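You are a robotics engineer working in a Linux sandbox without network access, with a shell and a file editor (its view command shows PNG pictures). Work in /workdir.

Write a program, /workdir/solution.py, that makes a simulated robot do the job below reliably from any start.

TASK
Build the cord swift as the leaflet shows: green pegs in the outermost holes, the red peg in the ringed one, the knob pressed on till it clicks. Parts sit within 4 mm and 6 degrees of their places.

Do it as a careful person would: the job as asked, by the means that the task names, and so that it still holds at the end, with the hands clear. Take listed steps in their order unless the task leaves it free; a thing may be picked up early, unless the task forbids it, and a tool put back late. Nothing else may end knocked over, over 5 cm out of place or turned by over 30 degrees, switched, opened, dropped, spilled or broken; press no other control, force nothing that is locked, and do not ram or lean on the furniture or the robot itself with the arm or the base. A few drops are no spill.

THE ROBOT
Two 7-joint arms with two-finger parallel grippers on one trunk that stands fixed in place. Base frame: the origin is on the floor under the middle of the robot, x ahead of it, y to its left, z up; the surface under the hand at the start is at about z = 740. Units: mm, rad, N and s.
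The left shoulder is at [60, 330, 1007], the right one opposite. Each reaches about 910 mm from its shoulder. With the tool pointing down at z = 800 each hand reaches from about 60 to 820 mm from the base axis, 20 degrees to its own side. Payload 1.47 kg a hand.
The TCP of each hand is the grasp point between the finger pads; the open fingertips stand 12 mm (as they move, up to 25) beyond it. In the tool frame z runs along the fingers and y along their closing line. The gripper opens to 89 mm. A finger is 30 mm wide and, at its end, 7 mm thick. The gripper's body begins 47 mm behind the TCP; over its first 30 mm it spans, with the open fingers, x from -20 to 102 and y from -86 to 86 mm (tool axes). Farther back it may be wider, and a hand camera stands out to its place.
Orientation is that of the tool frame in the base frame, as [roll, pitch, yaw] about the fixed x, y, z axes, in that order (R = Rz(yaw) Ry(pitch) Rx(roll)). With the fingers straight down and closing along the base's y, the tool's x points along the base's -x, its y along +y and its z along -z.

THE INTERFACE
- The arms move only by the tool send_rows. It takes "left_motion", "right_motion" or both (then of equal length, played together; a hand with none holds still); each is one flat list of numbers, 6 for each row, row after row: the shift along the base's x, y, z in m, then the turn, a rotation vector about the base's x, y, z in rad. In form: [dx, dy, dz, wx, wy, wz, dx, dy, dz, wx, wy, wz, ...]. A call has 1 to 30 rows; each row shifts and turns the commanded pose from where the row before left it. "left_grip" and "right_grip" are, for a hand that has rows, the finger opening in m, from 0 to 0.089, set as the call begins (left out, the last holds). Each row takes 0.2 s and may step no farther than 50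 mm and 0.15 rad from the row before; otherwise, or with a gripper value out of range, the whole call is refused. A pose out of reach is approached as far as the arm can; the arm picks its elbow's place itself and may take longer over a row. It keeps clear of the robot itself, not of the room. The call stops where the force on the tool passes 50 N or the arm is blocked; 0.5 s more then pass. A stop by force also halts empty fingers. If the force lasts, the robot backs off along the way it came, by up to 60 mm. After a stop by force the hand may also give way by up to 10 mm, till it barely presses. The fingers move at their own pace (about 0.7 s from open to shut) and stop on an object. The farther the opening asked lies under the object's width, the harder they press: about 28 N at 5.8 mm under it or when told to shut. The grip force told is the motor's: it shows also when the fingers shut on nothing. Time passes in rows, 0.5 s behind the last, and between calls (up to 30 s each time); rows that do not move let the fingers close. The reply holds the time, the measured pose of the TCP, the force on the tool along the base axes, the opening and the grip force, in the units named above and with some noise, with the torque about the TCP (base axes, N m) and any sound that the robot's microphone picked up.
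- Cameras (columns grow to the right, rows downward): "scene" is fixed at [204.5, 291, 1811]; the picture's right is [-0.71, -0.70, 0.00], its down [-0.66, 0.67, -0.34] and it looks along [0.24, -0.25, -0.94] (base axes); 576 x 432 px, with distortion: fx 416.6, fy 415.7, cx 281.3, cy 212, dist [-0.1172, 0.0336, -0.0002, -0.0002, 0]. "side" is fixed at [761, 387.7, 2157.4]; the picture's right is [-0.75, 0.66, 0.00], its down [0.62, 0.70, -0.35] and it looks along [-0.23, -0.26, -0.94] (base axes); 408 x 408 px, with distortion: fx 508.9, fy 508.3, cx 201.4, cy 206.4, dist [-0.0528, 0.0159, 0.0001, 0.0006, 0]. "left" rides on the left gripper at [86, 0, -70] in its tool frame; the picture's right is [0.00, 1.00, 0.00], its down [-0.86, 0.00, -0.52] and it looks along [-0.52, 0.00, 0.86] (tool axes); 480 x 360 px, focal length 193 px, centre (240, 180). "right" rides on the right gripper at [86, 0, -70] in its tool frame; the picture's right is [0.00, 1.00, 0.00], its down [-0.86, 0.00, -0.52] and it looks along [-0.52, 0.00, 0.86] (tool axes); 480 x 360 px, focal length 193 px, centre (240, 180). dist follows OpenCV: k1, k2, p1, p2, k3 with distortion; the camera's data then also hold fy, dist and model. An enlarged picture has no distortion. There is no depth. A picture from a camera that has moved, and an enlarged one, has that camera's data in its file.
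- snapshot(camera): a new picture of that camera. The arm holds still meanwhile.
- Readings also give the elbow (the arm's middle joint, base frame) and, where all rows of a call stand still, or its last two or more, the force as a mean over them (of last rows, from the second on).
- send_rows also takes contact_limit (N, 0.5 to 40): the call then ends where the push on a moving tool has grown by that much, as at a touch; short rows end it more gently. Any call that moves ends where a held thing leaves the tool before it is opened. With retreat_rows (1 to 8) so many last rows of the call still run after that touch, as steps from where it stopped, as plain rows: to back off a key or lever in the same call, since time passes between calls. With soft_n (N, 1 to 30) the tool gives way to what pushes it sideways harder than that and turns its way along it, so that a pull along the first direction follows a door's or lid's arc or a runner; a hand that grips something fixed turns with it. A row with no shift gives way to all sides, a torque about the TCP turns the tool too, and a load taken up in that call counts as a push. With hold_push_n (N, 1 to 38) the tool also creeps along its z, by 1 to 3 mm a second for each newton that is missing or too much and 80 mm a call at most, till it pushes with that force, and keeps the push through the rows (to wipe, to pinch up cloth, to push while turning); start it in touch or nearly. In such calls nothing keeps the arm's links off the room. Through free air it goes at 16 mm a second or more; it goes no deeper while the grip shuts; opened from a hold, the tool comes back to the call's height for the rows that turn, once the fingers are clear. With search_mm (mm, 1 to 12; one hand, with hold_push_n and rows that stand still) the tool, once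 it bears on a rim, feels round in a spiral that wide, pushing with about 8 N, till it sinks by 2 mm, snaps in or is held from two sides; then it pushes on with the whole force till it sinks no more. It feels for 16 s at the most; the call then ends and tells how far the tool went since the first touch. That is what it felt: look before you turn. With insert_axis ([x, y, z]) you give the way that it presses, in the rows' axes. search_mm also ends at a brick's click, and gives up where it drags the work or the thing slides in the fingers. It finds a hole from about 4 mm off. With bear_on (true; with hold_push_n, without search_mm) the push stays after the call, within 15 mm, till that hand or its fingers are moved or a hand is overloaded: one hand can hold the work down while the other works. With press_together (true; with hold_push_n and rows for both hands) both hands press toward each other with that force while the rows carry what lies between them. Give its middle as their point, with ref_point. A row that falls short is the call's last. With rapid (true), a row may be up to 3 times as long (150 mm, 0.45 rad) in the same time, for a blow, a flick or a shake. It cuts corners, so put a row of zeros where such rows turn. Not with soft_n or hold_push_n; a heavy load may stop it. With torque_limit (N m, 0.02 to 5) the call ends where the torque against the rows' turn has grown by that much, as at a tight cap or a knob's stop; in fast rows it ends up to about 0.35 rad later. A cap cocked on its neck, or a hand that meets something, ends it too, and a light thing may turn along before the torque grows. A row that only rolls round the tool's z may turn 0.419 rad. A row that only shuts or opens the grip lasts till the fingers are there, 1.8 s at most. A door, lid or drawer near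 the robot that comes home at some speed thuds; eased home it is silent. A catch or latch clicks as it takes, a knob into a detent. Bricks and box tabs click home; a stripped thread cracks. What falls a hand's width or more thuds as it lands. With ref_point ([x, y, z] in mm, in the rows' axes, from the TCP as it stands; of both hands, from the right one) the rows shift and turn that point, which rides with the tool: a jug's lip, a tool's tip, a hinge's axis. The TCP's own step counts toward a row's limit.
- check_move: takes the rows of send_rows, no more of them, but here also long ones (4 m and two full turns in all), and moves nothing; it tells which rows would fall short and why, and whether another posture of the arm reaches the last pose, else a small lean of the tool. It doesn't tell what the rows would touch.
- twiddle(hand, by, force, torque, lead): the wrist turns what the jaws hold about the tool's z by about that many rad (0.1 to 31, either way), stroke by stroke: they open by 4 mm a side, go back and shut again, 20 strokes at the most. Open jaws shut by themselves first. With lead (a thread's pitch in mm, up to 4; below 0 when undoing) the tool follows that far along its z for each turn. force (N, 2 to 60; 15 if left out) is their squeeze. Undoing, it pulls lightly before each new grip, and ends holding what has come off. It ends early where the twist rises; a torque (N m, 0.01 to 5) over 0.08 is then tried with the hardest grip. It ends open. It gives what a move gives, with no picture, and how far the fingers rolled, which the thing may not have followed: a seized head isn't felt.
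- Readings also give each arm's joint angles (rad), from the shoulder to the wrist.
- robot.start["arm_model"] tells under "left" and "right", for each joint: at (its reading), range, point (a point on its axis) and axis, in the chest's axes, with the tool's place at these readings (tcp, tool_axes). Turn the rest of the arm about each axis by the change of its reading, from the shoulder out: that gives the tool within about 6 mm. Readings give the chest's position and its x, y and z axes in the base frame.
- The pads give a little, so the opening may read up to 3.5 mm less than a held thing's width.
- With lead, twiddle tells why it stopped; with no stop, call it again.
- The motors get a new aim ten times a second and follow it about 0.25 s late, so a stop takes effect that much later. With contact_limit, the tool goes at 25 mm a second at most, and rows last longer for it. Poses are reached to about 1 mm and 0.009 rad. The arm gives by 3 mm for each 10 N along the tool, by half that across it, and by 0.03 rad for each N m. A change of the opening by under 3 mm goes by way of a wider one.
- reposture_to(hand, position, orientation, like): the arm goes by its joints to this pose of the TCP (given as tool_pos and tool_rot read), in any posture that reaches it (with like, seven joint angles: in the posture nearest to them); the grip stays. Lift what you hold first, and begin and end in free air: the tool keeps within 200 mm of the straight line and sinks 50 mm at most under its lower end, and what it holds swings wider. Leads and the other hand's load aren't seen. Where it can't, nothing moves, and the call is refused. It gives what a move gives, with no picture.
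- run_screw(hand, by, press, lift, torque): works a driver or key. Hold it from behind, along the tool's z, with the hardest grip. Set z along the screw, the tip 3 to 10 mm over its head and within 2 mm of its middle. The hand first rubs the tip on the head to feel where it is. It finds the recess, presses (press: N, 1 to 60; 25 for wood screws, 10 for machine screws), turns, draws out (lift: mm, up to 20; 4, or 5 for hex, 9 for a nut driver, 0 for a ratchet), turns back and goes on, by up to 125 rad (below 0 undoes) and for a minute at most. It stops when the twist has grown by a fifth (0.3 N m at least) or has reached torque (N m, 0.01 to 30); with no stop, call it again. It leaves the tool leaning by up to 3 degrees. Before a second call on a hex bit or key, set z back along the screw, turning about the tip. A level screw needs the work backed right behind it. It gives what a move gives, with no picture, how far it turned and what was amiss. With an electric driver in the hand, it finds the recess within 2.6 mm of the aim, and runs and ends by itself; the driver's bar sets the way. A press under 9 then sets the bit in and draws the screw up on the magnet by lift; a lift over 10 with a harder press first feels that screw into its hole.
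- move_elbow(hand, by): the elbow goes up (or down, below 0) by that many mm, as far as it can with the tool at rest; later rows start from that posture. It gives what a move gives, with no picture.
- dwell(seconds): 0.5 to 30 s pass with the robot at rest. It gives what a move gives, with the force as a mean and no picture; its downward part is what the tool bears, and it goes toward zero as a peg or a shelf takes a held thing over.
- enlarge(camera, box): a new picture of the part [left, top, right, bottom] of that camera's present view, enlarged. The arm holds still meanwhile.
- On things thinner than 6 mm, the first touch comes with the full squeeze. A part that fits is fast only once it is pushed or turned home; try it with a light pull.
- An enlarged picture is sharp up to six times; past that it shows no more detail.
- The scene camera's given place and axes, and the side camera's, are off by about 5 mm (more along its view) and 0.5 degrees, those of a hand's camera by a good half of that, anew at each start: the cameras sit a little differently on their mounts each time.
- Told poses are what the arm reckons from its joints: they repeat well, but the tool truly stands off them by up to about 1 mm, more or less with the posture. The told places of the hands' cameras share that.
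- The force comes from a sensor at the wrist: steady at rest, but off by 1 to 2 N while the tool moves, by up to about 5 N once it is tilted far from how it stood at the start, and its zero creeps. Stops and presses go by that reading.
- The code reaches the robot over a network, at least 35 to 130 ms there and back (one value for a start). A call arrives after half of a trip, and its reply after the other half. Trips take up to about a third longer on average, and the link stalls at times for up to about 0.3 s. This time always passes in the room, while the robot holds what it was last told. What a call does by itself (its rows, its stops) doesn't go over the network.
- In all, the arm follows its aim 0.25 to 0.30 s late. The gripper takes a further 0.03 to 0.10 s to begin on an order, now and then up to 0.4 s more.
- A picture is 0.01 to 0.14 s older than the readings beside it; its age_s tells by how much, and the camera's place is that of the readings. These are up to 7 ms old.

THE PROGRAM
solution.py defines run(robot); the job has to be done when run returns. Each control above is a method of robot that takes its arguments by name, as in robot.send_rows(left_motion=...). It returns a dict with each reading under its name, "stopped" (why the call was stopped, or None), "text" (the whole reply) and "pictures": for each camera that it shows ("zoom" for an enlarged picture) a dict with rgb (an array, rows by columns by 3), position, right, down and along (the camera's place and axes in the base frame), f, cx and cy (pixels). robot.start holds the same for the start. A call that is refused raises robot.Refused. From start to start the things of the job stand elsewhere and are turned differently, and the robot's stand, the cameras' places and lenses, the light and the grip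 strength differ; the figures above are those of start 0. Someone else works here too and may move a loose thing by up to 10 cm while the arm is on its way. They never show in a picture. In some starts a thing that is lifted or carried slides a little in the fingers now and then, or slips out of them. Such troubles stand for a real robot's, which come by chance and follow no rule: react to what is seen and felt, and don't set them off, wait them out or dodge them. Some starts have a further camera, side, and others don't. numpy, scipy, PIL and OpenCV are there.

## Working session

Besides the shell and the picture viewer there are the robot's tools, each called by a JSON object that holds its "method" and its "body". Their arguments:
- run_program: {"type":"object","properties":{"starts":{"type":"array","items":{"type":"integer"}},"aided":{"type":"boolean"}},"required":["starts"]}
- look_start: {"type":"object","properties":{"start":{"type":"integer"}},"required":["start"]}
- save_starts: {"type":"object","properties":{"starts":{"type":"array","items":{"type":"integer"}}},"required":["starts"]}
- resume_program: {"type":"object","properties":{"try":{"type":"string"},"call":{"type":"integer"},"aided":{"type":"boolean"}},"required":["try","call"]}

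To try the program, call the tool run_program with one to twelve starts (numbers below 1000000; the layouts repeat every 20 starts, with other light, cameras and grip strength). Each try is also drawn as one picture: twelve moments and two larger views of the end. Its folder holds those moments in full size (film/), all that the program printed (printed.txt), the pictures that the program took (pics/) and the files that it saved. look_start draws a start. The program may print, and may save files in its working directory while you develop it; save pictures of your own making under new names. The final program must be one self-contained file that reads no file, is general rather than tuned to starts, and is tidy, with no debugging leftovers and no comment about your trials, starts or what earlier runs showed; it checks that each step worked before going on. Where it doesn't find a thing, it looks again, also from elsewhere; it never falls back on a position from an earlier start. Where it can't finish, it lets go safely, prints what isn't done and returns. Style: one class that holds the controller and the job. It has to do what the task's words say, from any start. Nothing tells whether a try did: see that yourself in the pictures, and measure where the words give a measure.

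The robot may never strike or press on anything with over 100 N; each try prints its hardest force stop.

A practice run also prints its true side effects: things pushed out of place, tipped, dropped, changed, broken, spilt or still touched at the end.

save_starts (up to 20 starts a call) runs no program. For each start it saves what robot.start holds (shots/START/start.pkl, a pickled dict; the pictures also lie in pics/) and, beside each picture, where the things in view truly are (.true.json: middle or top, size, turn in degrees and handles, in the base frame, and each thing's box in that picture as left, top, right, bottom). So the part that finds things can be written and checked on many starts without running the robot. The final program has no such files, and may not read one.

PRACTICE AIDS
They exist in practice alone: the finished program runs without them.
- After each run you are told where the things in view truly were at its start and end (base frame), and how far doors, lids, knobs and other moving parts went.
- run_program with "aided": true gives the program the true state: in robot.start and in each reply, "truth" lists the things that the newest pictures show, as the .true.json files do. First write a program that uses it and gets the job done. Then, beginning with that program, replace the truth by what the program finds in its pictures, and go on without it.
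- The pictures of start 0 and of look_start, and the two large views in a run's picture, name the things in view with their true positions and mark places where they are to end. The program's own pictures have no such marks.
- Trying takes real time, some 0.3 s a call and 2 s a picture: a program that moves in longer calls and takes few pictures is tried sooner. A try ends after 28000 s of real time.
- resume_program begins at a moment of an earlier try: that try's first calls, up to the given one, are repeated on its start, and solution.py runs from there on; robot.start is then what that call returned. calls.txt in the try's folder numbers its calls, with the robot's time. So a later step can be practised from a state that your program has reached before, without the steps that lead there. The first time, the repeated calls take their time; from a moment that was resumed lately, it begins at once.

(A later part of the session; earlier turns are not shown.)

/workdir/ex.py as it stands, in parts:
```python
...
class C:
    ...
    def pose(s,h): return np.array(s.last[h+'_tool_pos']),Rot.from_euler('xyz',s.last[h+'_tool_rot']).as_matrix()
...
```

View /workdir/v/a.png

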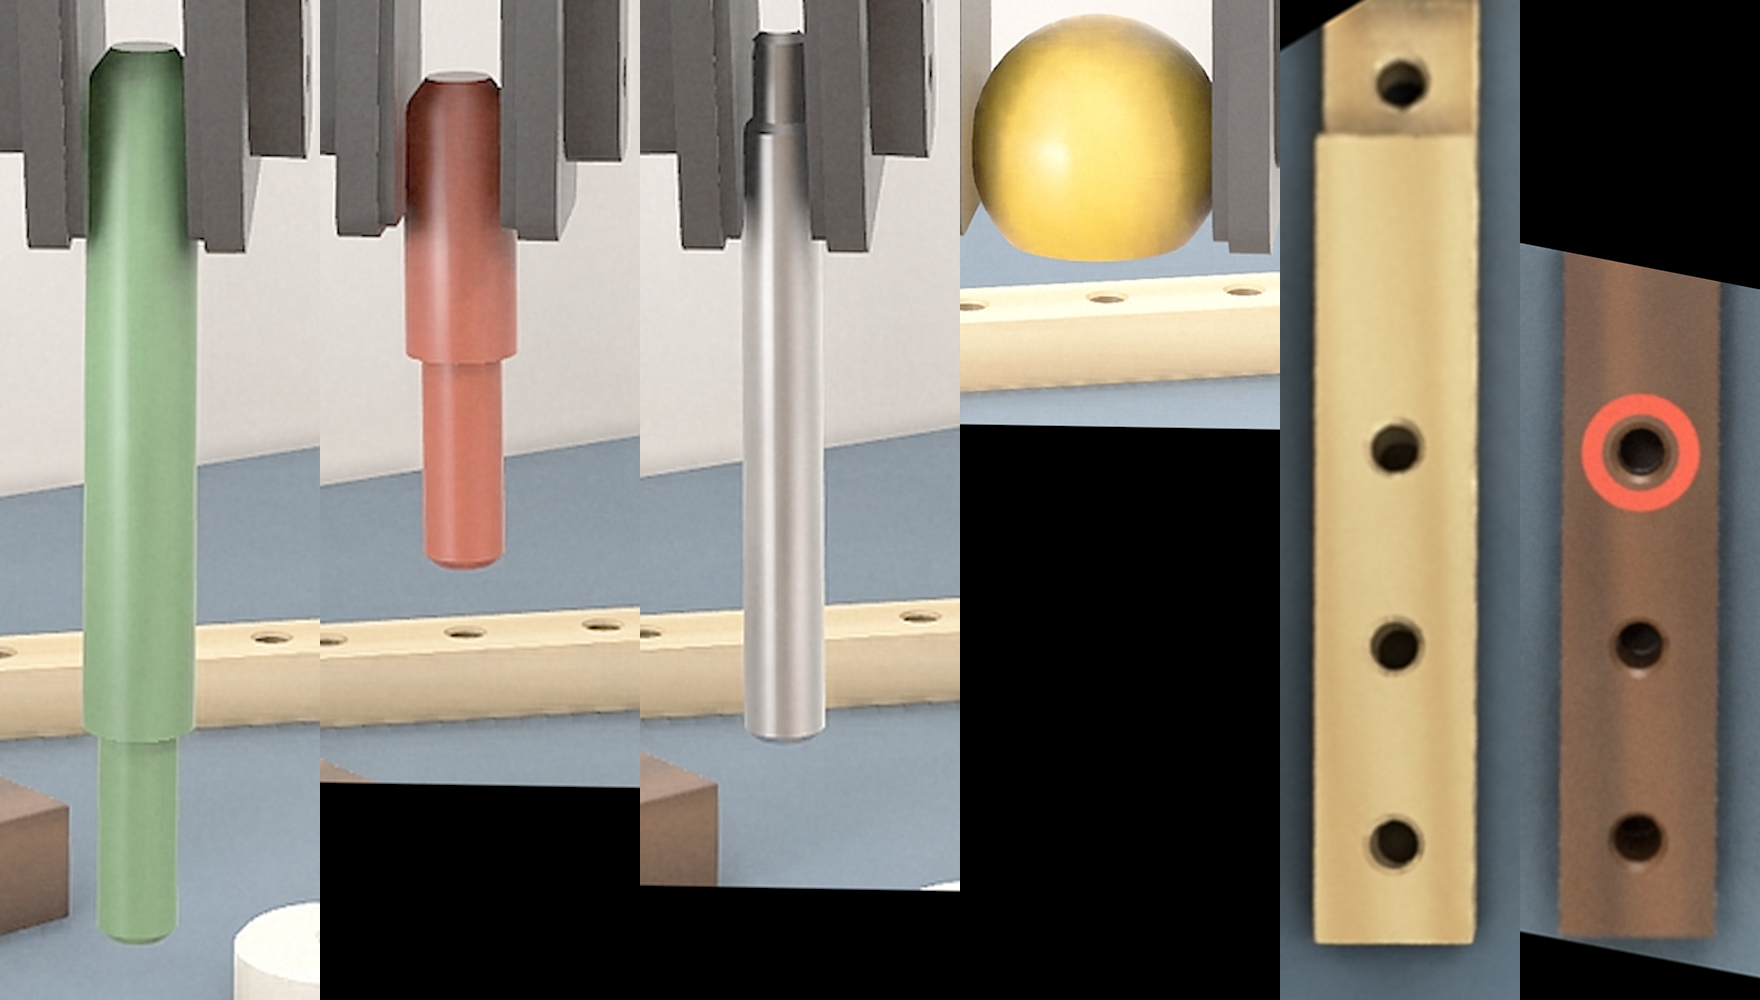

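```bash
cd /workdir
cat > geo.py <<'EOF'
import cv2
import numpy as np
from types import SimpleNamespace
from scipy.ndimage import gaussian_filter1d
from scipy.spatial.transform import Rotation

def wrap(a):
    return (a + np.pi) % (2 * np.pi) - np.pi

def frame(p=(0, 0, 0), turn=(0, 0, 0)):
    T = np.eye(4)
    T[:3, :3] = Rotation.from_rotvec(turn).as_matrix()
    T[:3, 3] = p
    return T
inv=np.linalg.inv
def apply(T, X):
    return np.asarray(X, float) @ T[:3, :3].T + T[:3, 3]

def box(xs, ys, zs):
    return np.array([(x, y, z) for x in xs for y in ys for z in zs], float)

def lathe(*profile, n=36):
    a = np.arange(n) * 2 * np.pi / n
    return np.vstack([np.c_[r * np.cos(a), r * np.sin(a), np.full(n, z)] for r, z in profile])

def bar(length, width, height, notch_up, holes=()):
    half, gap, ys = length / 2, width / 2 + 0.4, (-width / 2, width / 2)
    web = (0, height / 2) if notch_up else (height / 2, height)
    solids = [box((gap, half), ys, (0, height)), box((-half, -gap), ys, (0, height)), box((-half, half), ys, web)]
    holes = [(0, 0, web[1])] + [(s * x, 0, height) for x in holes for s in (1, -1)]
    return SimpleNamespace(solids=solids, holes=holes, edge="colour")

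def disc(r,h,c=1.5):
    return SimpleNamespace(solids=[lathe((r-c,0),(r,c),(r,h-c),(r-c,h))], holes=[(0,0,h)], edge="colour")

def finger_tip(width):
    return -30 + np.sqrt(55**2 - (width / 2 - 9) ** 2)

def project(view, X):
    c = apply(inv(view.pose), X)
    depth = np.maximum(c[:, 2], 1.0)
    return view.centre + view.f * c[:, :2] / depth[:, None], depth

def hulls(view, solids, pose):
    out = []
    for solid in solids:
        uv = project(view, apply(pose, solid))[0]
        order = cv2.convexHull(uv.astype(np.float32), returnPoints=False).ravel()
        out.append((solid[order], uv[order]))
    return out

def within(polygon, uv, margin=0.0):
    edge = np.roll(polygon, -1, axis=0) - polygon
    normal = np.c_[edge[:, 1], -edge[:, 0]] / (np.linalg.norm(edge, axis=1)[:, None] + 1e-9)
    return (uv @ normal.T - (polygon * normal).sum(1)).max(1) < margin

def outline(view, shape, pose, covers=()):
    """Points of a shape's outline and hole rims as a view shows them, with their outward normals in the picture."""
    own = hulls(view, shape.solids, pose)
    loops = [(X, uv, False) for X, uv in own]
    for hole in shape.holes:
        rim = hulls(view, [lathe((5.4, -1.2), n=24) + hole], pose)[0]
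        loops.append((*rim, True))
    points, normals, rims = [], [], []
    for X, uv, rim in loops:
        X, uv = np.vstack([X, X[:1]]), np.vstack([uv, uv[:1]])
        edge = np.diff(uv, axis=0)
        length = np.linalg.norm(edge, axis=1) + 1e-9
        run = np.r_[0, np.cumsum(length)]
        at = np.linspace(0, run[-1], int(np.clip(run[-1] / (3 if rim else 5), 16, 800)), endpoint=False)
        i = np.searchsorted(run, at, side="right") - 1
        t = ((at - run[i]) / length[i])[:, None]
        P, n = X[i] * (1 - t) + X[i + 1] * t, np.c_[edge[i, 1], -edge[i, 0]] / length[i, None]
        u = project(view, apply(pose, P))[0]
        keep = ((u > 4) & (u < np.array(view.rgb.shape[1::-1]) - 5)).all(1)
        for _, polygon in () if rim else own:
            keep &= ~within(polygon, u + 1.5 * n)
        for polygon in covers:
            keep &= ~within(polygon, u, 3.0)
        points.append(P[keep]); normals.append(n[keep]); rims.append(np.full(keep.sum(), rim))
    return np.vstack(points), np.vstack(normals), np.concatenate(rims)

def edge_strength(view, uv, normal, dark, edge, offsets):
    """How much of an edge the picture shows at these offsets along each normal, from 0 to 1."""
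    tangent = np.c_[-normal[:, 1], normal[:, 0]]
    line = uv[:, None] + offsets[:, None] * normal[:, None]
    rgb = np.mean([cv2.remap(view.rgb, (line + k * tangent[:, None]).astype(np.float32), None, cv2.INTER_LINEAR,
                             borderMode=cv2.BORDER_REPLICATE) for k in (-1.3, 0, 1.3)], axis=0) + 6
    def slope(a):
        return gaussian_filter1d(a, 1.6, axis=1, order=1, mode="nearest") * 4
    r, g, b = np.moveaxis(rgb, 2, 0)
    grey = rgb.mean(2)
    light = slope(grey) / gaussian_filter1d(grey, 8, axis=1, mode="nearest")
    hue = np.hypot(slope((r - b) / (r + b)), slope((r - g) / (r + g)))
    strength = np.hypot(hue, light * (0.3 if edge == "shine" else 0.08))
    dark = dark | (edge == "dark")
    strength[dark] = 0.4 * np.maximum(light[dark], 0)
    return strength / (strength + 0.08)

def sight_lines(view, shape, pose, basis, covers, reach):
    """Outline points with the edge strengths across them and their shift in pixels per motion of the basis."""
    P, normal, rim = outline(view, shape, pose, covers)
    if len(P) < 8:
        return None
    X = apply(pose, P)
    uv, depth = project(view, X)
    pull = np.c_[normal * view.f, -(normal * (uv - view.centre)).sum(1)] / depth[:, None]
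    pull = pull @ view.pose[:3, :3].T @ basis[:3, :3]
    J = np.c_[pull, np.cross(apply(inv(basis), X), pull)]
    span = int(np.ceil(min((np.abs(J) @ reach).max(), 70))) + 5
    offsets = np.arange(-span, span + 0.1, 0.5)
    return SimpleNamespace(J=J, offsets=offsets, rim=rim, scale=view.f / depth, uv=uv, normal=normal,
                           strength=edge_strength(view, uv, normal, rim, shape.edge, offsets))

def nearest_edges(lines, window):
    near = np.abs(lines.offsets) <= window
    offsets, s = lines.offsets[near], lines.strength[:, near]
    k = np.argmax(s * (1 - 0.3 * (offsets / window) ** 2), axis=1).clip(1, len(offsets) - 2)
    rows = np.arange(len(k))
    for _ in range(2):
        k = (k + (s[rows, k + 1] > s[rows, k]) - (s[rows, k - 1] > s[rows, k])).clip(1, len(offsets) - 2)
    a, b, c = s[rows, k - 1], s[rows, k], s[rows, k + 1]
    peak = (b >= a) & (b >= c) & (b > 0.17)
    return offsets[k] + 0.25 * (c - a) / np.maximum(2 * b - a - c, 1e-6) * peak, b * peak

def fit_outline(shape, pose, basis, sigma, views, covers):
    """Moves a pose till the shape's outline lies on the pictures' edges; sigma is how far it may be off, in the basis."""
    sigma = np.asarray(sigma, float)
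    free = np.array([1, 1, 0, 0, 0, 1])
    def posed(move):
        return basis @ frame(move[:3], move[3:]) @ inv(basis) @ pose
    def sights(move, reach):
        found = [sight_lines(v, shape, posed(move), basis @ frame(move[:3]), c, reach) for v, c in zip(views, covers)]
        return [f for f in found if f is not None]
    move = np.zeros(6)
    for reach in (2.5 * sigma * free, 0.5 * sigma * free):
        lines = sights(move, reach)
        if not lines:
            return pose, 0.0
        gain = np.max([np.percentile(np.abs(l.J), 90, axis=0) for l in lines], axis=0)
        counts = np.minimum(np.ceil(reach * gain), [12, 12, 0, 0, 0, 6]).astype(int)
        grid = np.stack(np.meshgrid(*[np.linspace(-r, r, 2 * n + 1) for r, n in zip(reach, counts)]), -1).reshape(-1, 6)
        blur = max(1.0, (reach * gain / np.maximum(counts, 1)).max())
        score = 0
        for l in lines:
            pick = slice(None, None, 1 + len(l.J) // 250)
            s = gaussian_filter1d(l.strength[pick] * (1 + l.rim[pick, None]), blur, axis=1)
            k = np.rint((grid @ l.J[pick].T - l.offsets[0]) * 2).astype(int).clip(0, s.shape[1] - 1)
            score = score + s[np.arange(len(s)), k].sum(1) * pick.step
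        move += grid[np.argmax(score * (1 - 0.008 * (((move + grid) / sigma) ** 2).sum(1)))]
    for window in (4.0, 3.0, 3.0, 2.5, 2.5):
        lines = sights(move, np.zeros(6))
        if not lines:
            return pose, 0.0
        shift, strength = map(np.concatenate, zip(*[nearest_edges(l, window) for l in lines]))
        J = np.vstack([l.J for l in lines])
        noise = np.concatenate([0.4 + 0.08 * l.scale for l in lines])
        step = np.zeros(6)
        for _ in range(4):
            miss = (shift - J @ step) / noise
            weight = strength / (1 + miss**2 / window) ** 2 / noise**2 * min(1, 80 / len(J))
            H = J.T @ (J * weight[:, None]) + np.diag(sigma**-2)
            step = np.linalg.solve(H, J.T @ (weight * shift) - move / sigma**2)
        move += step
    fit_outline.last=lines
    return posed(move), float(np.mean((strength > 0) & (np.abs(miss) < 2)))
EOF
cat > dbg.py <<'EOF'
import pickle,cv2,numpy as np
from types import SimpleNamespace
from scipy.spatial.transform import Rotation
def told(p):
    T=np.eye(4); R=np.c_[p['right'],p['down'],p['along']]; T[:3,:3]=Rotation.from_matrix(R).as_matrix(); T[:3,3]=p['position']; return T
def mkview(p,fix=np.eye(4),off=.5):
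    return SimpleNamespace(rgb=p['rgb'].astype('f4'),pose=told(p)@fix,f=p['f'],centre=np.array([p['cx'],p['cy']])-off)
def tool(st,h):
    T=np.eye(4);T[:3,3]=st[h+'_tool_pos']; T[:3,:3]=Rotation.from_euler('xyz',st[h+'_tool_rot']).as_matrix(); return T
def draw(G,view,shape,pose,covers=(),k=1,im=None,gamma=.7):
    if im is None:
        im=cv2.resize((255*(view.rgb[:,:,::-1]/255)**gamma).astype('u1'),None,fx=k,fy=k,interpolation=cv2.INTER_CUBIC)
    P,n,rim=G.outline(view,shape,pose,covers)
    if len(P):
        for u in G.project(view,G.apply(pose,P))[0]:
            cv2.circle(im,tuple(np.round(((u+.5)*k-.5)*8).astype(int)),6,(255,0,255),-1,cv2.LINE_AA,3)
    return im
def sheet(t,n,fn='v/a.png',size=None):
    if size: t=[cv2.resize(x,size,interpolation=cv2.INTER_AREA) for x in t]
    t=list(t)+[np.zeros_like(t[0])]*(-len(t)%n)
    cv2.imwrite(fn,np.vstack([np.hstack(t[i:i+n]) for i in range(0,len(t),n)]))
EOF
cat > cal1.py <<'EOF'
import geo as G, sys
from geo import *; from dbg import *
from scipy.optimize import least_squares
L=pickle.load(open('runs/009_start1/log.pkl','rb'))
def P(x,y,yaw): return frame((x,y,740),(0,0,np.radians(yaw)))
parts=[(bar(260,40,28,True),P(706,-16,-176)),(bar(260,40,28,False),P(598,224,6)),(bar(360,32,20,True,(80,120,160)),P(720,392,-22)),(bar(360,32,20,False,(80,120,160)),P(655,-146,-10)),(disc(25,20,2),P(746,125,0)),(disc(15,10,1.2),P(522,146,0))]
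grip=[box((-20,20),(43,62),(-40,14)),box((-20,20),(-62,-43),(-40,14)),box((-16,16),(38,90),(-60,-22)),box((-16,16),(-90,-38),(-60,-22)),box((-30,30),(-90,90),(-66,-45))]
out={}
for off in (.5,0):
  for h in ('left','right'):
    E=[e for e in L if e['hand']==h and e['tag']=='cal']
    fix=np.eye(4); poses=[p for _,p in parts]
    for it,win in enumerate((8,6,4,3,2.5,2,2,2,2)):
        J=[];r=[];w=[]
        for e in E:
            v=mkview(e['pic'],fix,off); T=tool(e['state'],h); cov=[p for _,p in hulls(v,grip,T)]
            for i,(sh,_) in enumerate(parts):
                if project(v,poses[i][None,:3,3])[1][0]<60: continue
                l=sight_lines(v,sh,poses[i],poses[i],cov,np.array([5,0,0,0,0,0]))
                if l is None: continue
                lc=sight_lines(v,sh,poses[i],v.pose,cov,np.zeros(6))
                s,st=nearest_edges(l,win); j=np.zeros((len(s),7+3*len(parts))); j[:,:6]=-lc.J; j[:,6]=~l.rim; j[:,7+3*i:10+3*i]=l.J[:,[0,1,5]]
                J.append(j);r.append(s);w.append(st*(l.scale>.55))
        J=np.vstack(J);r=np.concatenate(r);w=np.concatenate(w);x=np.zeros(J.shape[1])
        for _ in range(8):
            ww=w/(1+((r-J@x)/(win/4))**2)**2; x=np.linalg.solve(J.T@(J*ww[:,None])+1e-3*np.eye(len(x)),J.T@(ww*r))
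        fix=fix@frame(x[:3],x[3:6]); poses=[p@frame((x[7+3*i],x[8+3*i],0),(0,0,x[9+3*i])) for i,p in enumerate(poses)]
    print(off,h,'fix',np.round(fix[:3,3],2),np.round(np.degrees(Rotation.from_matrix(fix[:3,:3]).as_rotvec()),3),'bias',x[6].round(2),'rms',np.sqrt(np.average((r-J@x)**2,weights=ww)).round(3),len(r))
    print('  ',[np.round(p[:2,3],1).tolist() for p in poses])
    e=E[2]; M=inv(tool(e['state'],h))@told(e['pic']); print('   told',M[:3,3].round(2),'cal',(M@fix)[:3,3].round(2),np.degrees(Rotation.from_matrix((M@fix)[:3,:3]).as_euler('xyz')).round(2))
    if off: out[h]=fix
pickle.dump(out,open('fix9.pkl','wb'))
t=[]
for e in L:
    if e['tag'] in('f0','f1') and len(t)<2:
        v=mkview(e['pic'],out['left']); T=tool(e['state'],'left'); s=1 if e['tag']=='f1' else -1
        sh=SimpleNamespace(solids=[box((-16,16),(s*44.35,s*51.3),(-29,12))],holes=[])
        t.append(draw(G,v,sh,T,k=1.7,gamma=.45))
sheet(t,2)
EOF
python3 cal1.py
```

```text
0.5 left fix [-1.75  4.26 -1.97] [ 0.185 -0.363  0.547] bias 0.12 rms 0.248 3496
   [[702.2, -18.0], [598.1, 224.0], [719.5, 391.6], [653.1, -148.9], [744.3, 123.2], [519.8, 145.6]]
   told [ 86.47   0.53 -69.3 ] cal [ 83.83  -1.21 -73.19] [-3.099e+01 -4.000e-02  9.056e+01]
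0.5 right fix [ 0.06 -2.93  0.55] [ 0.132  0.237 -0.202] bias -0.5 rms 0.267 3693
   [[705.5, -15.2], [598.7, 224.1], [715.6, 392.5], [656.5, -147.3], [745.3, 124.9], [522.4, 145.9]]
   told [ 8.659e+01  7.000e-02 -7.120e+01] cal [ 88.82   0.13 -69.21] [-3.102e+01  3.000e-02  8.971e+01]
0 left fix [-1.42  4.22 -1.95] [ 0.062 -0.357  0.602] bias -0.01 rms 0.25 3501
   [[701.8, -17.6], [598.1, 224.0], [719.6, 391.1], [652.8, -148.3], [744.1, 123.2], [519.7, 145.6]]
   told [ 86.47   0.53 -69.3 ] cal [ 83.86  -0.88 -73.15] [-3.111e+01 -1.000e-02  9.061e+01]
0 right fix [ 0.02 -2.82  0.91] [ 0.051  0.368 -0.191] bias -0.51 rms 0.261 3696
   [[705.6, -15.0], [598.6, 223.7], [715.1, 391.4], [656.5, -147.3], [745.1, 123.9], [522.8, 145.6]]
   told [ 8.659e+01  7.000e-02 -7.120e+01] cal [ 8.853e+01  8.000e-02 -6.896e+01] [-31.1    0.15  89.66]
```

View /workdir/v/a.png

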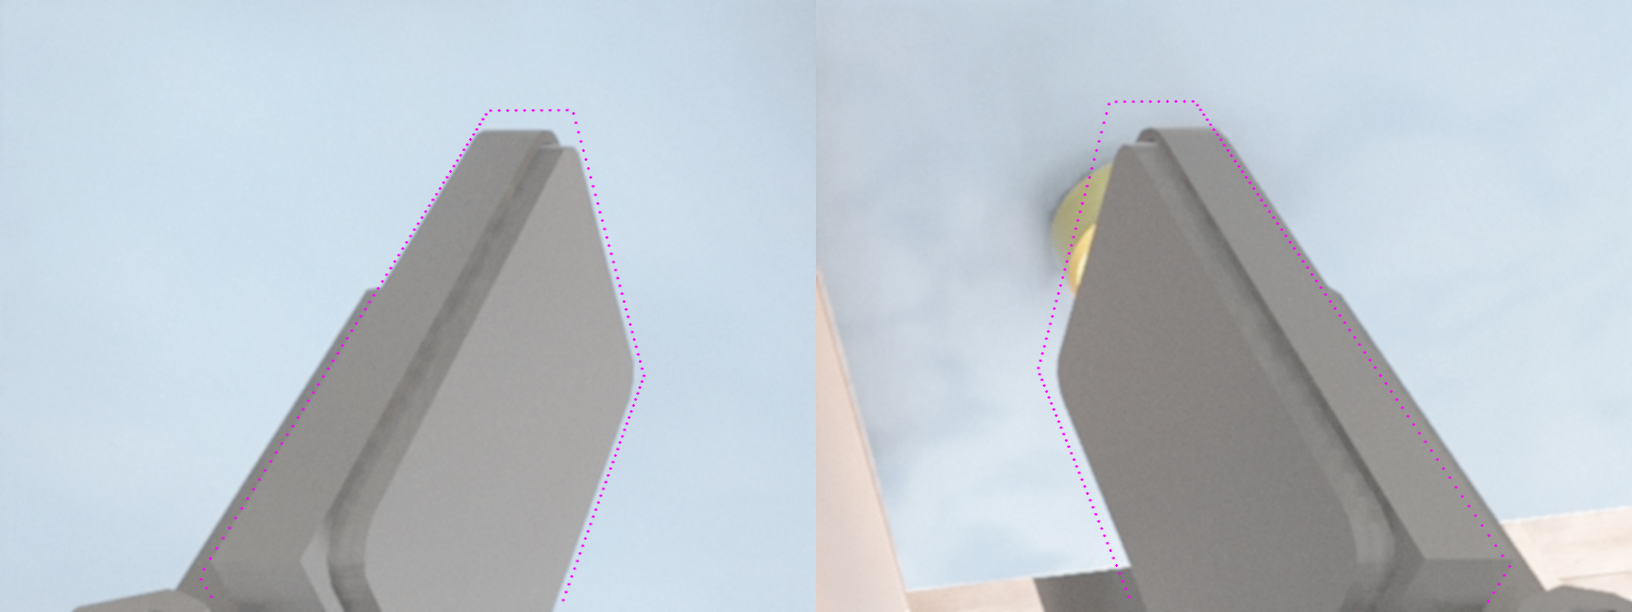

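```bash
cd /workdir; cat > cal2.py <<'EOF'
import geo as G, sys
from geo import *; from dbg import *
L=pickle.load(open('runs/009_start1/log.pkl','rb'))
def P(x,y,yaw): return frame((x,y,740),(0,0,np.radians(yaw)))
parts=[(bar(260,40,28,True),P(706,-16,-176)),(bar(260,40,28,False),P(598,224,6)),(bar(360,32,20,True,(80,120,160)),P(720,392,-22)),(bar(360,32,20,False,(80,120,160)),P(655,-146,-10)),(disc(25,20,2),P(746,125,0)),(disc(15,10,1.2),P(522,146,0))]
grip=[box((-20,20),(43,62),(-40,14)),box((-20,20),(-62,-43),(-40,14)),box((-16,16),(38,90),(-60,-22)),box((-16,16),(-90,-38),(-60,-22)),box((-30,30),(-90,90),(-66,-45))]
out={}
for h in ('left','right'):
    E=[e for e in L if e['hand']==h and e['tag']=='cal'][:8]
    fix=np.eye(4); poses=[p for _,p in parts]; tl=np.zeros((len(parts),3))
    for it,win in enumerate((8,6,4,3,2.5,2,2,2,2)):
        J=[];r=[];w=[]
        for k,e in enumerate(E):
            v=mkview(e['pic'],fix); T=tool(e['state'],h); cov=[p for _,p in hulls(v,grip,T)]
            for i,(sh,_) in enumerate(parts):
                if project(v,poses[i][None,:3,3])[1][0]<60: continue
                l=sight_lines(v,sh,poses[i],poses[i],cov,np.array([5,0,0,0,0,0]))
                if l is None: continue
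                lc=sight_lines(v,sh,poses[i],v.pose,cov,np.zeros(6))
                lw=sight_lines(v,sh,poses[i],frame(T[:3,3]),cov,np.zeros(6))
                s,st=nearest_edges(l,win); j=np.zeros((len(s),9+3*len(parts))); j[:,:6]=-lc.J; j[:,6]=~l.rim; j[:,7:9]=lw.J[:,3:5]; j[:,9+3*i:12+3*i]=l.J[:,[0,1,5]]
                J.append(j);r.append(s);w.append(st*(l.scale>.6))
        J=np.vstack(J);r=np.concatenate(r);w=np.concatenate(w);x=np.zeros(J.shape[1])
        for _ in range(8):
            ww=w/(1+((r-J@x)/(win/4))**2)**2; x=np.linalg.solve(J.T@(J*ww[:,None])+1e-3*np.eye(len(x)),J.T@(ww*r))
        fix=fix@frame(x[:3],x[3:6]); W=frame(T[:3,3])@frame(turn=(x[7],x[8],0))@frame(-T[:3,3])
        poses=[W@p@frame((x[9+3*i],x[10+3*i],0),(0,0,x[11+3*i])) for i,p in enumerate(poses)]
    print(h,'fix',np.round(fix[:3,3],2),np.round(np.degrees(Rotation.from_matrix(fix[:3,:3]).as_rotvec()),3),'bias',x[6].round(2),'rms',np.sqrt(np.average((r-J@x)**2,weights=ww)).round(3),len(r),'tilt',poses[0][:2,2])
    print('  ',[np.round(p[:3,3],1).tolist() for p in poses])
    out[h]=fix
pickle.dump(out,open('fix9.pkl','wb'))
def slab(half,y0,y1,tip,r):
    a=np.linspace(0,np.pi/2,5)
    xz=[(half-r+r*np.cos(t),tip-r+r*np.sin(t)) for t in a]+[(half,-28)]
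    return np.array([(s*x,y,z) for x,z in xz for s in(1,-1) for y in(y0,y1)])
def finger(p,s):
    return SimpleNamespace(solids=[slab(*q)*[1,s,1] for q in((p[0],44.35,46.3,p[1],p[2]),(p[3],p[4],p[5],p[6],p[7]))],holes=[],edge='dark')
t=[]
for h in out:
  p0=np.array([14.5,10.5,2.5,15.5,46.5,51.3,11.5,3.]);p=p0.copy()
  V=[(mkview(e['pic'],out[h]),tool(e['state'],h),1 if e['tag']=='f1' else -1) for e in L if e['tag'] in('f0','f1') and e['hand']==h]
  off=np.zeros(3)
  for win in (12,8,5,3,3,3):
    J=[];r=[];w=[]
    for v,T,s in V:
        T=T@frame(off)
        cov=[q for _,q in hulls(v,[box((-9,9),(s*52,s*58),(-40,5)),box((-20,20),(s*38,s*60),(-60,-24))],T)]
        cov[0]=hulls(v,[box((8,9),(s*55,s*62),(-40,6))],T)[0][1]
        cov.append(hulls(v,[box((10,17),(s*52.2,s*60),(-40,-2))],T)[0][1])
        l=sight_lines(v,finger(p,s),T,T,cov,np.array([3,0,0,0,0,0]))
        sh,st=nearest_edges(l,win)
        def dist(p):
            d=[]
            for _,poly in hulls(v,finger(p,s).solids,T):
                e=np.roll(poly,-1,0)-poly;n=np.c_[e[:,1],-e[:,0]]/(np.linalg.norm(e,axis=1)[:,None]+1e-9); d.append((l.uv@n.T-(poly*n).sum(1)).max(1))
            return np.min(d,0)
        J.append(np.c_[np.array([-(dist(p+.05*e)-dist(p))/.05 for e in np.eye(8)]).T,l.J[:,1]]);r.append(sh);w.append(st)
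    J=np.vstack(J);r=np.concatenate(r);w=np.concatenate(w);x=np.zeros(9)
    for _ in range(8):
        ww=w/(1+((r-J@x)/(win/3))**2)**2; x=np.linalg.solve(J.T@(J*ww[:,None])+np.eye(9),J.T@(ww*r)-np.r_[p-p0,0])
    p+=x[:8]; off[1]+=x[8]
  print(h,p.round(2),off,np.sqrt(np.average((r-J@x)**2,weights=ww)).round(3))
  for v,T,s in V[:2]: t.append(draw(G,v,finger(p,s),T@frame(off),k=1.3,gamma=.6))
sheet(t,2)
EOF
python3 cal2.py
```

```text
left fix [11.41  4.42 -1.48] [ 0.1   -5.041  8.287] bias -0.14 rms 0.237 2963 tilt [ 4.94563427e-06 -3.39922199e-04]
   [[664.7, -30.8, 739.9], [598.3, 224.1, 740.0], [745.4, 369.4, 740.0], [655.0, -145.9, 739.9], [726.9, 102.0, 740.0], [508.6, 158.9, 740.0]]
right fix [16.5  -0.83  1.08] [ 0.333 -5.326  9.059] bias -0.04 rms 0.251 3272 tilt [0.00163591 0.00770725]
   [[689.9, -33.8, 740.6], [630.6, 222.7, 738.7], [782.3, 365.5, 737.3], [617.7, -153.4, 741.6], [756.3, 96.6, 739.5], [539.1, 159.2, 739.3]]
left [14.5  10.16  2.5  15.16 46.5  50.87 11.56  2.93] [0.         0.35708039 0.        ] 0.604
right [16.45 11.14  2.14 15.99 46.5  51.71 11.38  3.02] [0.         0.66071248 0.        ] 0.328
```

View /workdir/v/a.png

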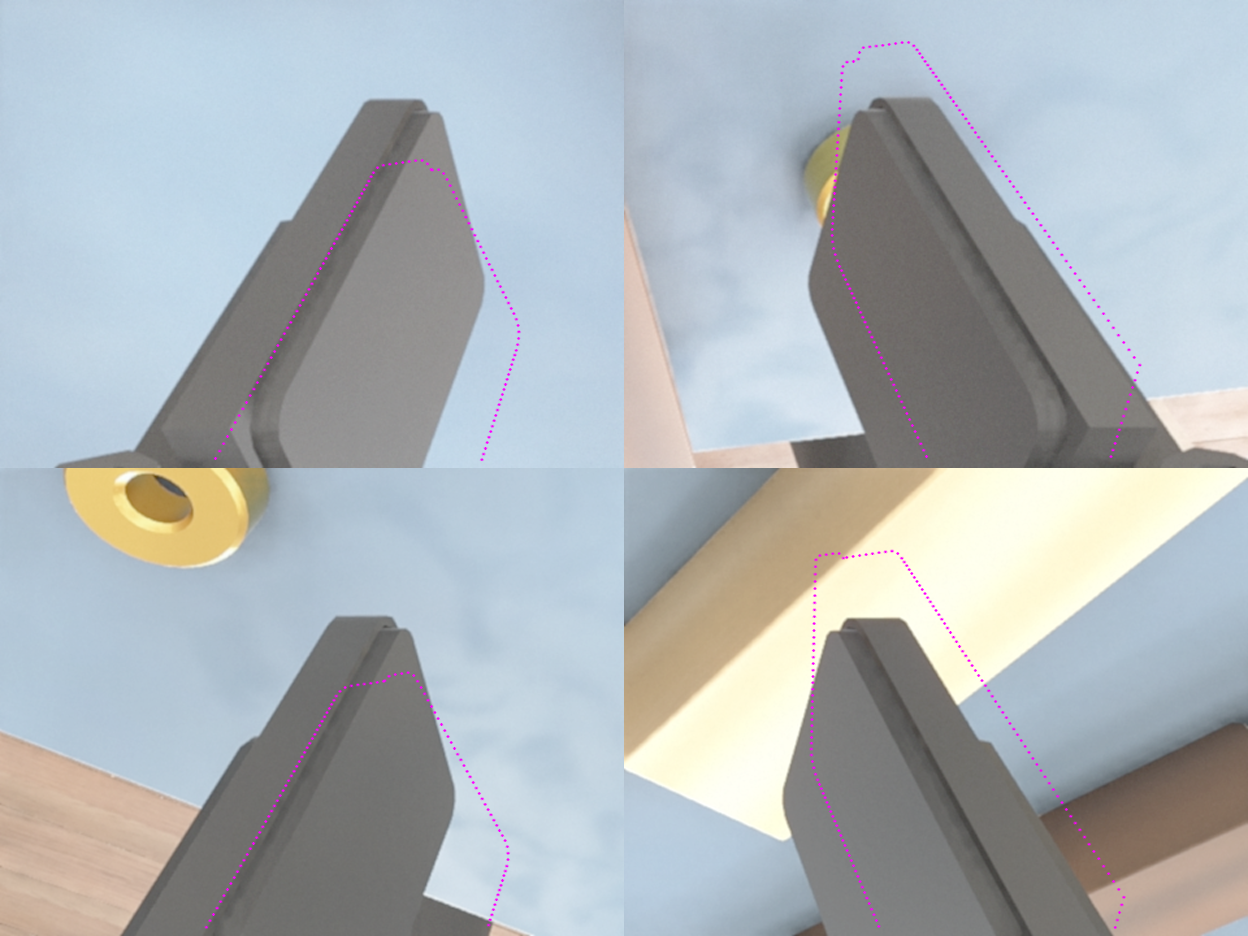

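```bash
cd /workdir; python3 - <<'EOF'
s=open('cal2.py').read()
s=s.replace("""x=np.linalg.solve(J.T@(J*ww[:,None])+1e-3*np.eye(len(x)),J.T@(ww*r))
        fix=""","""pr=np.r_[np.full(9,1e-3),np.tile([.3,.3,1e-3],len(parts))]; d=np.r_[np.zeros(9),np.concatenate([np.r_[(inv(p)@q[1])[:2,3],0] for p,q in zip(poses,parts)])]; x=np.linalg.solve(J.T@(J*ww[:,None])+np.diag(pr),J.T@(ww*r)+pr*d)
        fix=""")
open('cal2.py','w').write(s)
EOF
python3 cal2.py
```

```text
left fix [-2.44  4.06 -1.76] [ 0.195 -0.152  0.194] bias -0.19 rms 0.242 2949 tilt [0.0001456  0.00454956]
   [[706.0, -16.0, 741.1], [598.1, 223.9, 740.0], [719.2, 392.2, 739.2], [655.0, -146.0, 741.7], [744.6, 124.8, 740.4], [520.7, 145.0, 740.4]]
right fix [ 0.1  -2.55  0.06] [ 0.225  0.184 -0.094] bias -0.61 rms 0.258 3319 tilt [-0.00050954  0.00096006]
   [[705.3, -15.3, 740.1], [599.5, 224.9, 739.8], [719.7, 391.7, 739.7], [655.8, -147.3, 740.2], [745.7, 124.8, 740.0], [521.6, 145.8, 739.9]]
left [14.04 10.23  1.85 16.25 46.28 51.33 11.37  3.44] [0.         0.41238439 0.        ] 0.352
right [13.37 10.23  2.78 16.25 46.53 51.83 11.81  3.06] [0.         0.00890951 0.        ] 0.286
```

View /workdir/v/a.png

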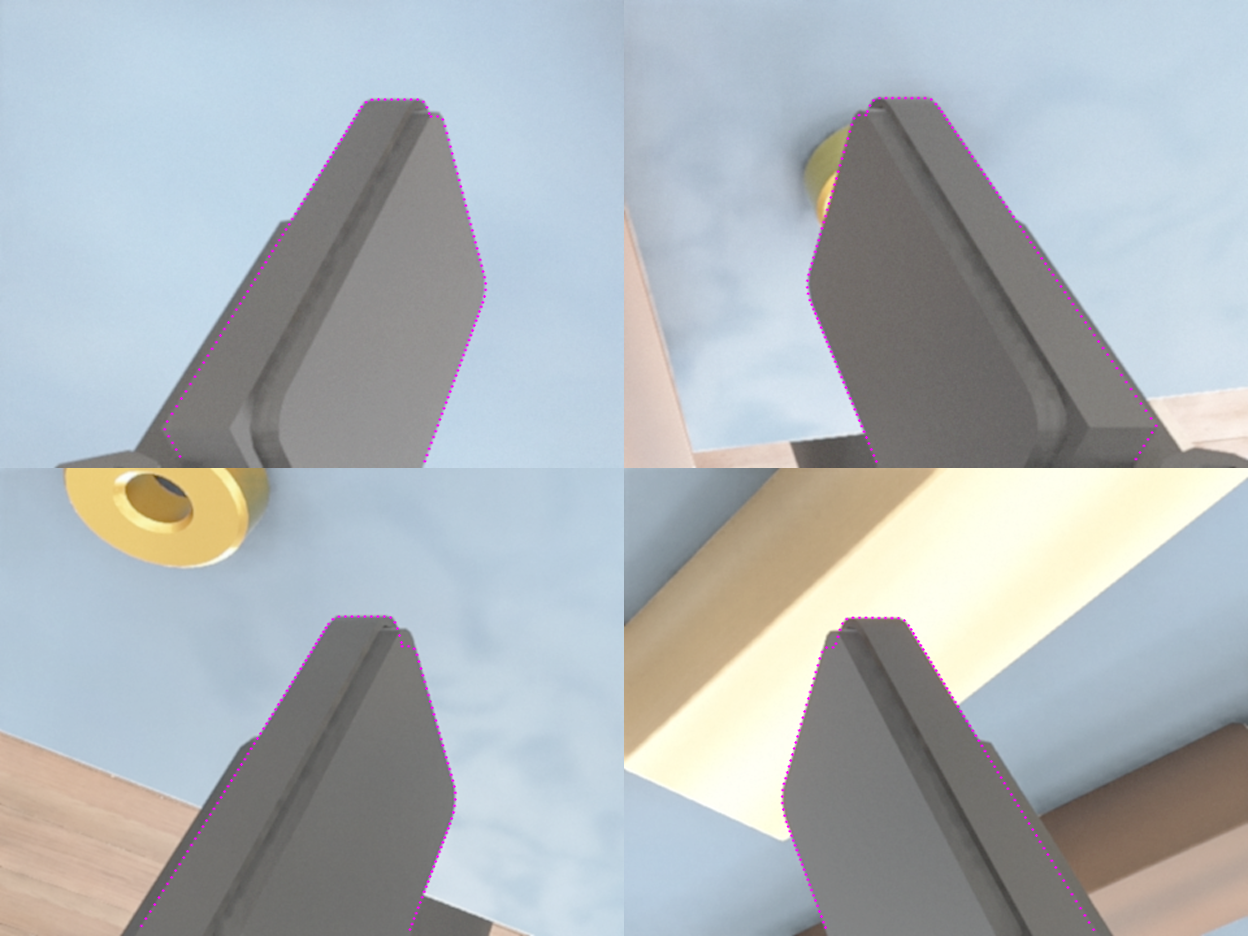

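```bash
cd /workdir; cat > cal3.py <<'EOF'
import geo as G, sys,glob
from geo import *; from dbg import *
def slab(half,y0,y1,tip,r):
    a=np.linspace(0,np.pi/2,5)
    xz=[(half-r+r*np.cos(t),tip-r+r*np.sin(t)) for t in a]+[(half,-28)]
    return np.array([(s*x,y,z) for x,z in xz for s in(1,-1) for y in(y0,y1)])
def fingers(p):
    return SimpleNamespace(solids=[slab(*q)*[1,s,1] for s in(1,-1) for q in((p[0],44.35,46.3,p[1],p[2]),(p[3],p[4],p[5],p[6],p[7]),(p[8],51,p[9],p[10],p[11]))],holes=[],edge='dark')
p0=np.array([14.3,10.3,2.2,16.2,46.4,51.5,11.6,3.2,8.2,57,2,3.]);p=p0.copy()
fix9=pickle.load(open('fix9.pkl','rb'))
cams=[]
for f in ['runs/009_start1/log.pkl']+sorted(glob.glob('runs/008*/log.pkl')):
    L=pickle.load(open(f,'rb'))
    for h in('left','right'):
        E=[e for e in L if e['tag'] in('f0','f1') and e['hand']==h][:2]
        cams.append(dict(E=E,h=h,f=f,anchor='009' in f,off=np.eye(4)))
def setup(c):
    V=[mkview(e['pic'],fix9[c['h']] if c['anchor'] else np.eye(4)) for e in c['E']]; T=tool(c['E'][0]['state'],c['h'])
    cov=[[q for _,q in hulls(v,[box((-20,20),(s*36,s*64),(-60,-22)) for s in(1,-1)],T)] for v in V]
    return V,T,cov
for c in cams:
    V,T,cov=setup(c)
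    B=T@frame((86,0,-70))@frame(turn=(0,-.8,0))@frame((0,0,100))
    Q,q=fit_outline(fingers(p),T,B,[4,4,3,.01,.01,.01],V,cov); Q,q=fit_outline(fingers(p),Q,B,[1,1,3,.01,.01,.01],V,cov)
    c['off']=inv(T)@Q
n=len(p)
for win in (5,4,3,3,2,2):
    J=[];r=[];w=[]
    for k,c in enumerate(cams):
        V,T,cov=setup(c); T=T@c['off']
        for v,cv in zip(V,cov):
            l=sight_lines(v,fingers(p),T,T,cv,np.array([1,0,0,0,0,0])); sh,st=nearest_edges(l,win)
            def dist(p):
                d=[]
                for _,poly in hulls(v,fingers(p).solids,T):
                    e=np.roll(poly,-1,0)-poly;nn=np.c_[e[:,1],-e[:,0]]/(np.linalg.norm(e,axis=1)[:,None]+1e-9); d.append((l.uv@nn.T-(poly*nn).sum(1)).max(1))
                return np.min(d,0)
            j=np.zeros((len(sh),n+6*len(cams))); d0=dist(p); j[:,:n]=np.array([-(dist(p+.05*e)-d0)/.05 for e in np.eye(n)]).T; j[:,n+6*k:n+6*k+6]=l.J
            J.append(j);r.append(sh);w.append(st)
    J=np.vstack(J);r=np.concatenate(r);w=np.concatenate(w);x=np.zeros(J.shape[1])
    pr=np.r_[np.full(n,.5),np.concatenate([[100]*3+[1/.002**2]*3 if c['anchor'] else [.1]*3+[1/.006**2]*3 for c in cams])]
    d=np.r_[p0-p,np.concatenate([-np.r_[c['off'][:3,3],Rotation.from_matrix(c['off'][:3,:3]).as_rotvec()] for c in cams])]
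    for _ in range(8):
        ww=w/(1+((r-J@x)/(win/3))**2)**2; x=np.linalg.solve(J.T@(J*ww[:,None])+np.diag(pr),J.T@(ww*r)+pr*d)
    p+=x[:n]
    for k,c in enumerate(cams): c['off']=c['off']@frame(x[n+6*k:n+6*k+3],x[n+6*k+3:n+6*k+6])
    print(p.round(2),np.sqrt(np.average((r-J@x)**2,weights=ww)).round(3))
A=np.array([np.r_[c['off'][:3,3],np.degrees(Rotation.from_matrix(c['off'][:3,:3]).as_rotvec())] for c in cams])
print(A.round(2));print(A[2:].mean(0),A[2:].std(0))
t=[]
for c in cams[:8:2]:
    V,T,cov=setup(c); t.append(draw(G,V[0],fingers(p),T@c['off'],cov[0],k=1))
sheet(t,4)
EOF
python3 cal3.py
```

```text
[14.09 10.28  1.74 16.52 46.21 51.2  11.22  3.73  8.29 56.95  2.    3.12] 0.41
[13.96 10.26  1.14 16.72 46.12 51.13 11.11  3.7   8.46 56.88  2.01  3.02] 0.329
[13.84 10.25  0.38 16.78 46.13 51.17 11.11  3.61  8.4  56.99  2.09  2.96] 0.252
[1.378e+01 1.026e+01 2.000e-02 1.675e+01 4.618e+01 5.122e+01 1.123e+01
 3.620e+00 8.340e+00 5.708e+01 1.890e+00 3.100e+00] 0.244
[13.75 10.26 -0.13 16.71 46.22 51.28 11.27  3.55  8.17 57.25  1.69  3.31] 0.195
[13.87 10.44  0.19 16.72 46.19 51.29 11.19  3.4   8.11 57.33  1.63  3.27] 0.189
[[-0.28  0.34 -0.01 -0.09 -0.01 -0.11]
 [ 0.26  0.02 -0.01 -0.04 -0.03  0.04]
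 [-0.9   0.78  1.65  0.04  0.02  0.27]
 [-0.65  0.52  1.69 -0.12 -0.06  0.09]
 [ 4.49  4.27  3.44  0.12 -0.12 -0.11]
 [ 0.24  0.47 -0.73 -0.42 -0.13 -0.17]
 [-0.09 -0.82  0.48  0.16  0.03  0.09]
 [-2.14 -1.2   2.24  0.12 -0.03 -0.18]
 [ 1.05  2.88  1.35  0.38 -0.41  0.08]
 [ 0.55 -2.5   1.67 -0.21  0.07  0.15]
 [-1.31 -0.2   1.99  0.5   0.07  0.05]
 [-1.47  1.72 -1.14 -0.09 -0.13  0.05]
 [ 0.31  0.99  1.03 -0.14  0.01  0.16]
 [ 1.75 -1.16  2.11  0.08 -0.01 -0.31]
 [-1.69  1.06  1.62  0.16  0.09  0.22]
 [-3.27  0.21  0.7   0.    0.08 -0.03]
 [-0.24  1.81  1.   -0.05  0.43 -0.12]
 [ 0.16  2.09  2.34 -0.09  0.02 -0.1 ]]
[-0.20140074  0.68296657  1.34080359  0.02648121 -0.00459762  0.00870963] [1.72393514 1.63404063 1.10203322 0.21490357 0.16460181 0.15555851]
```

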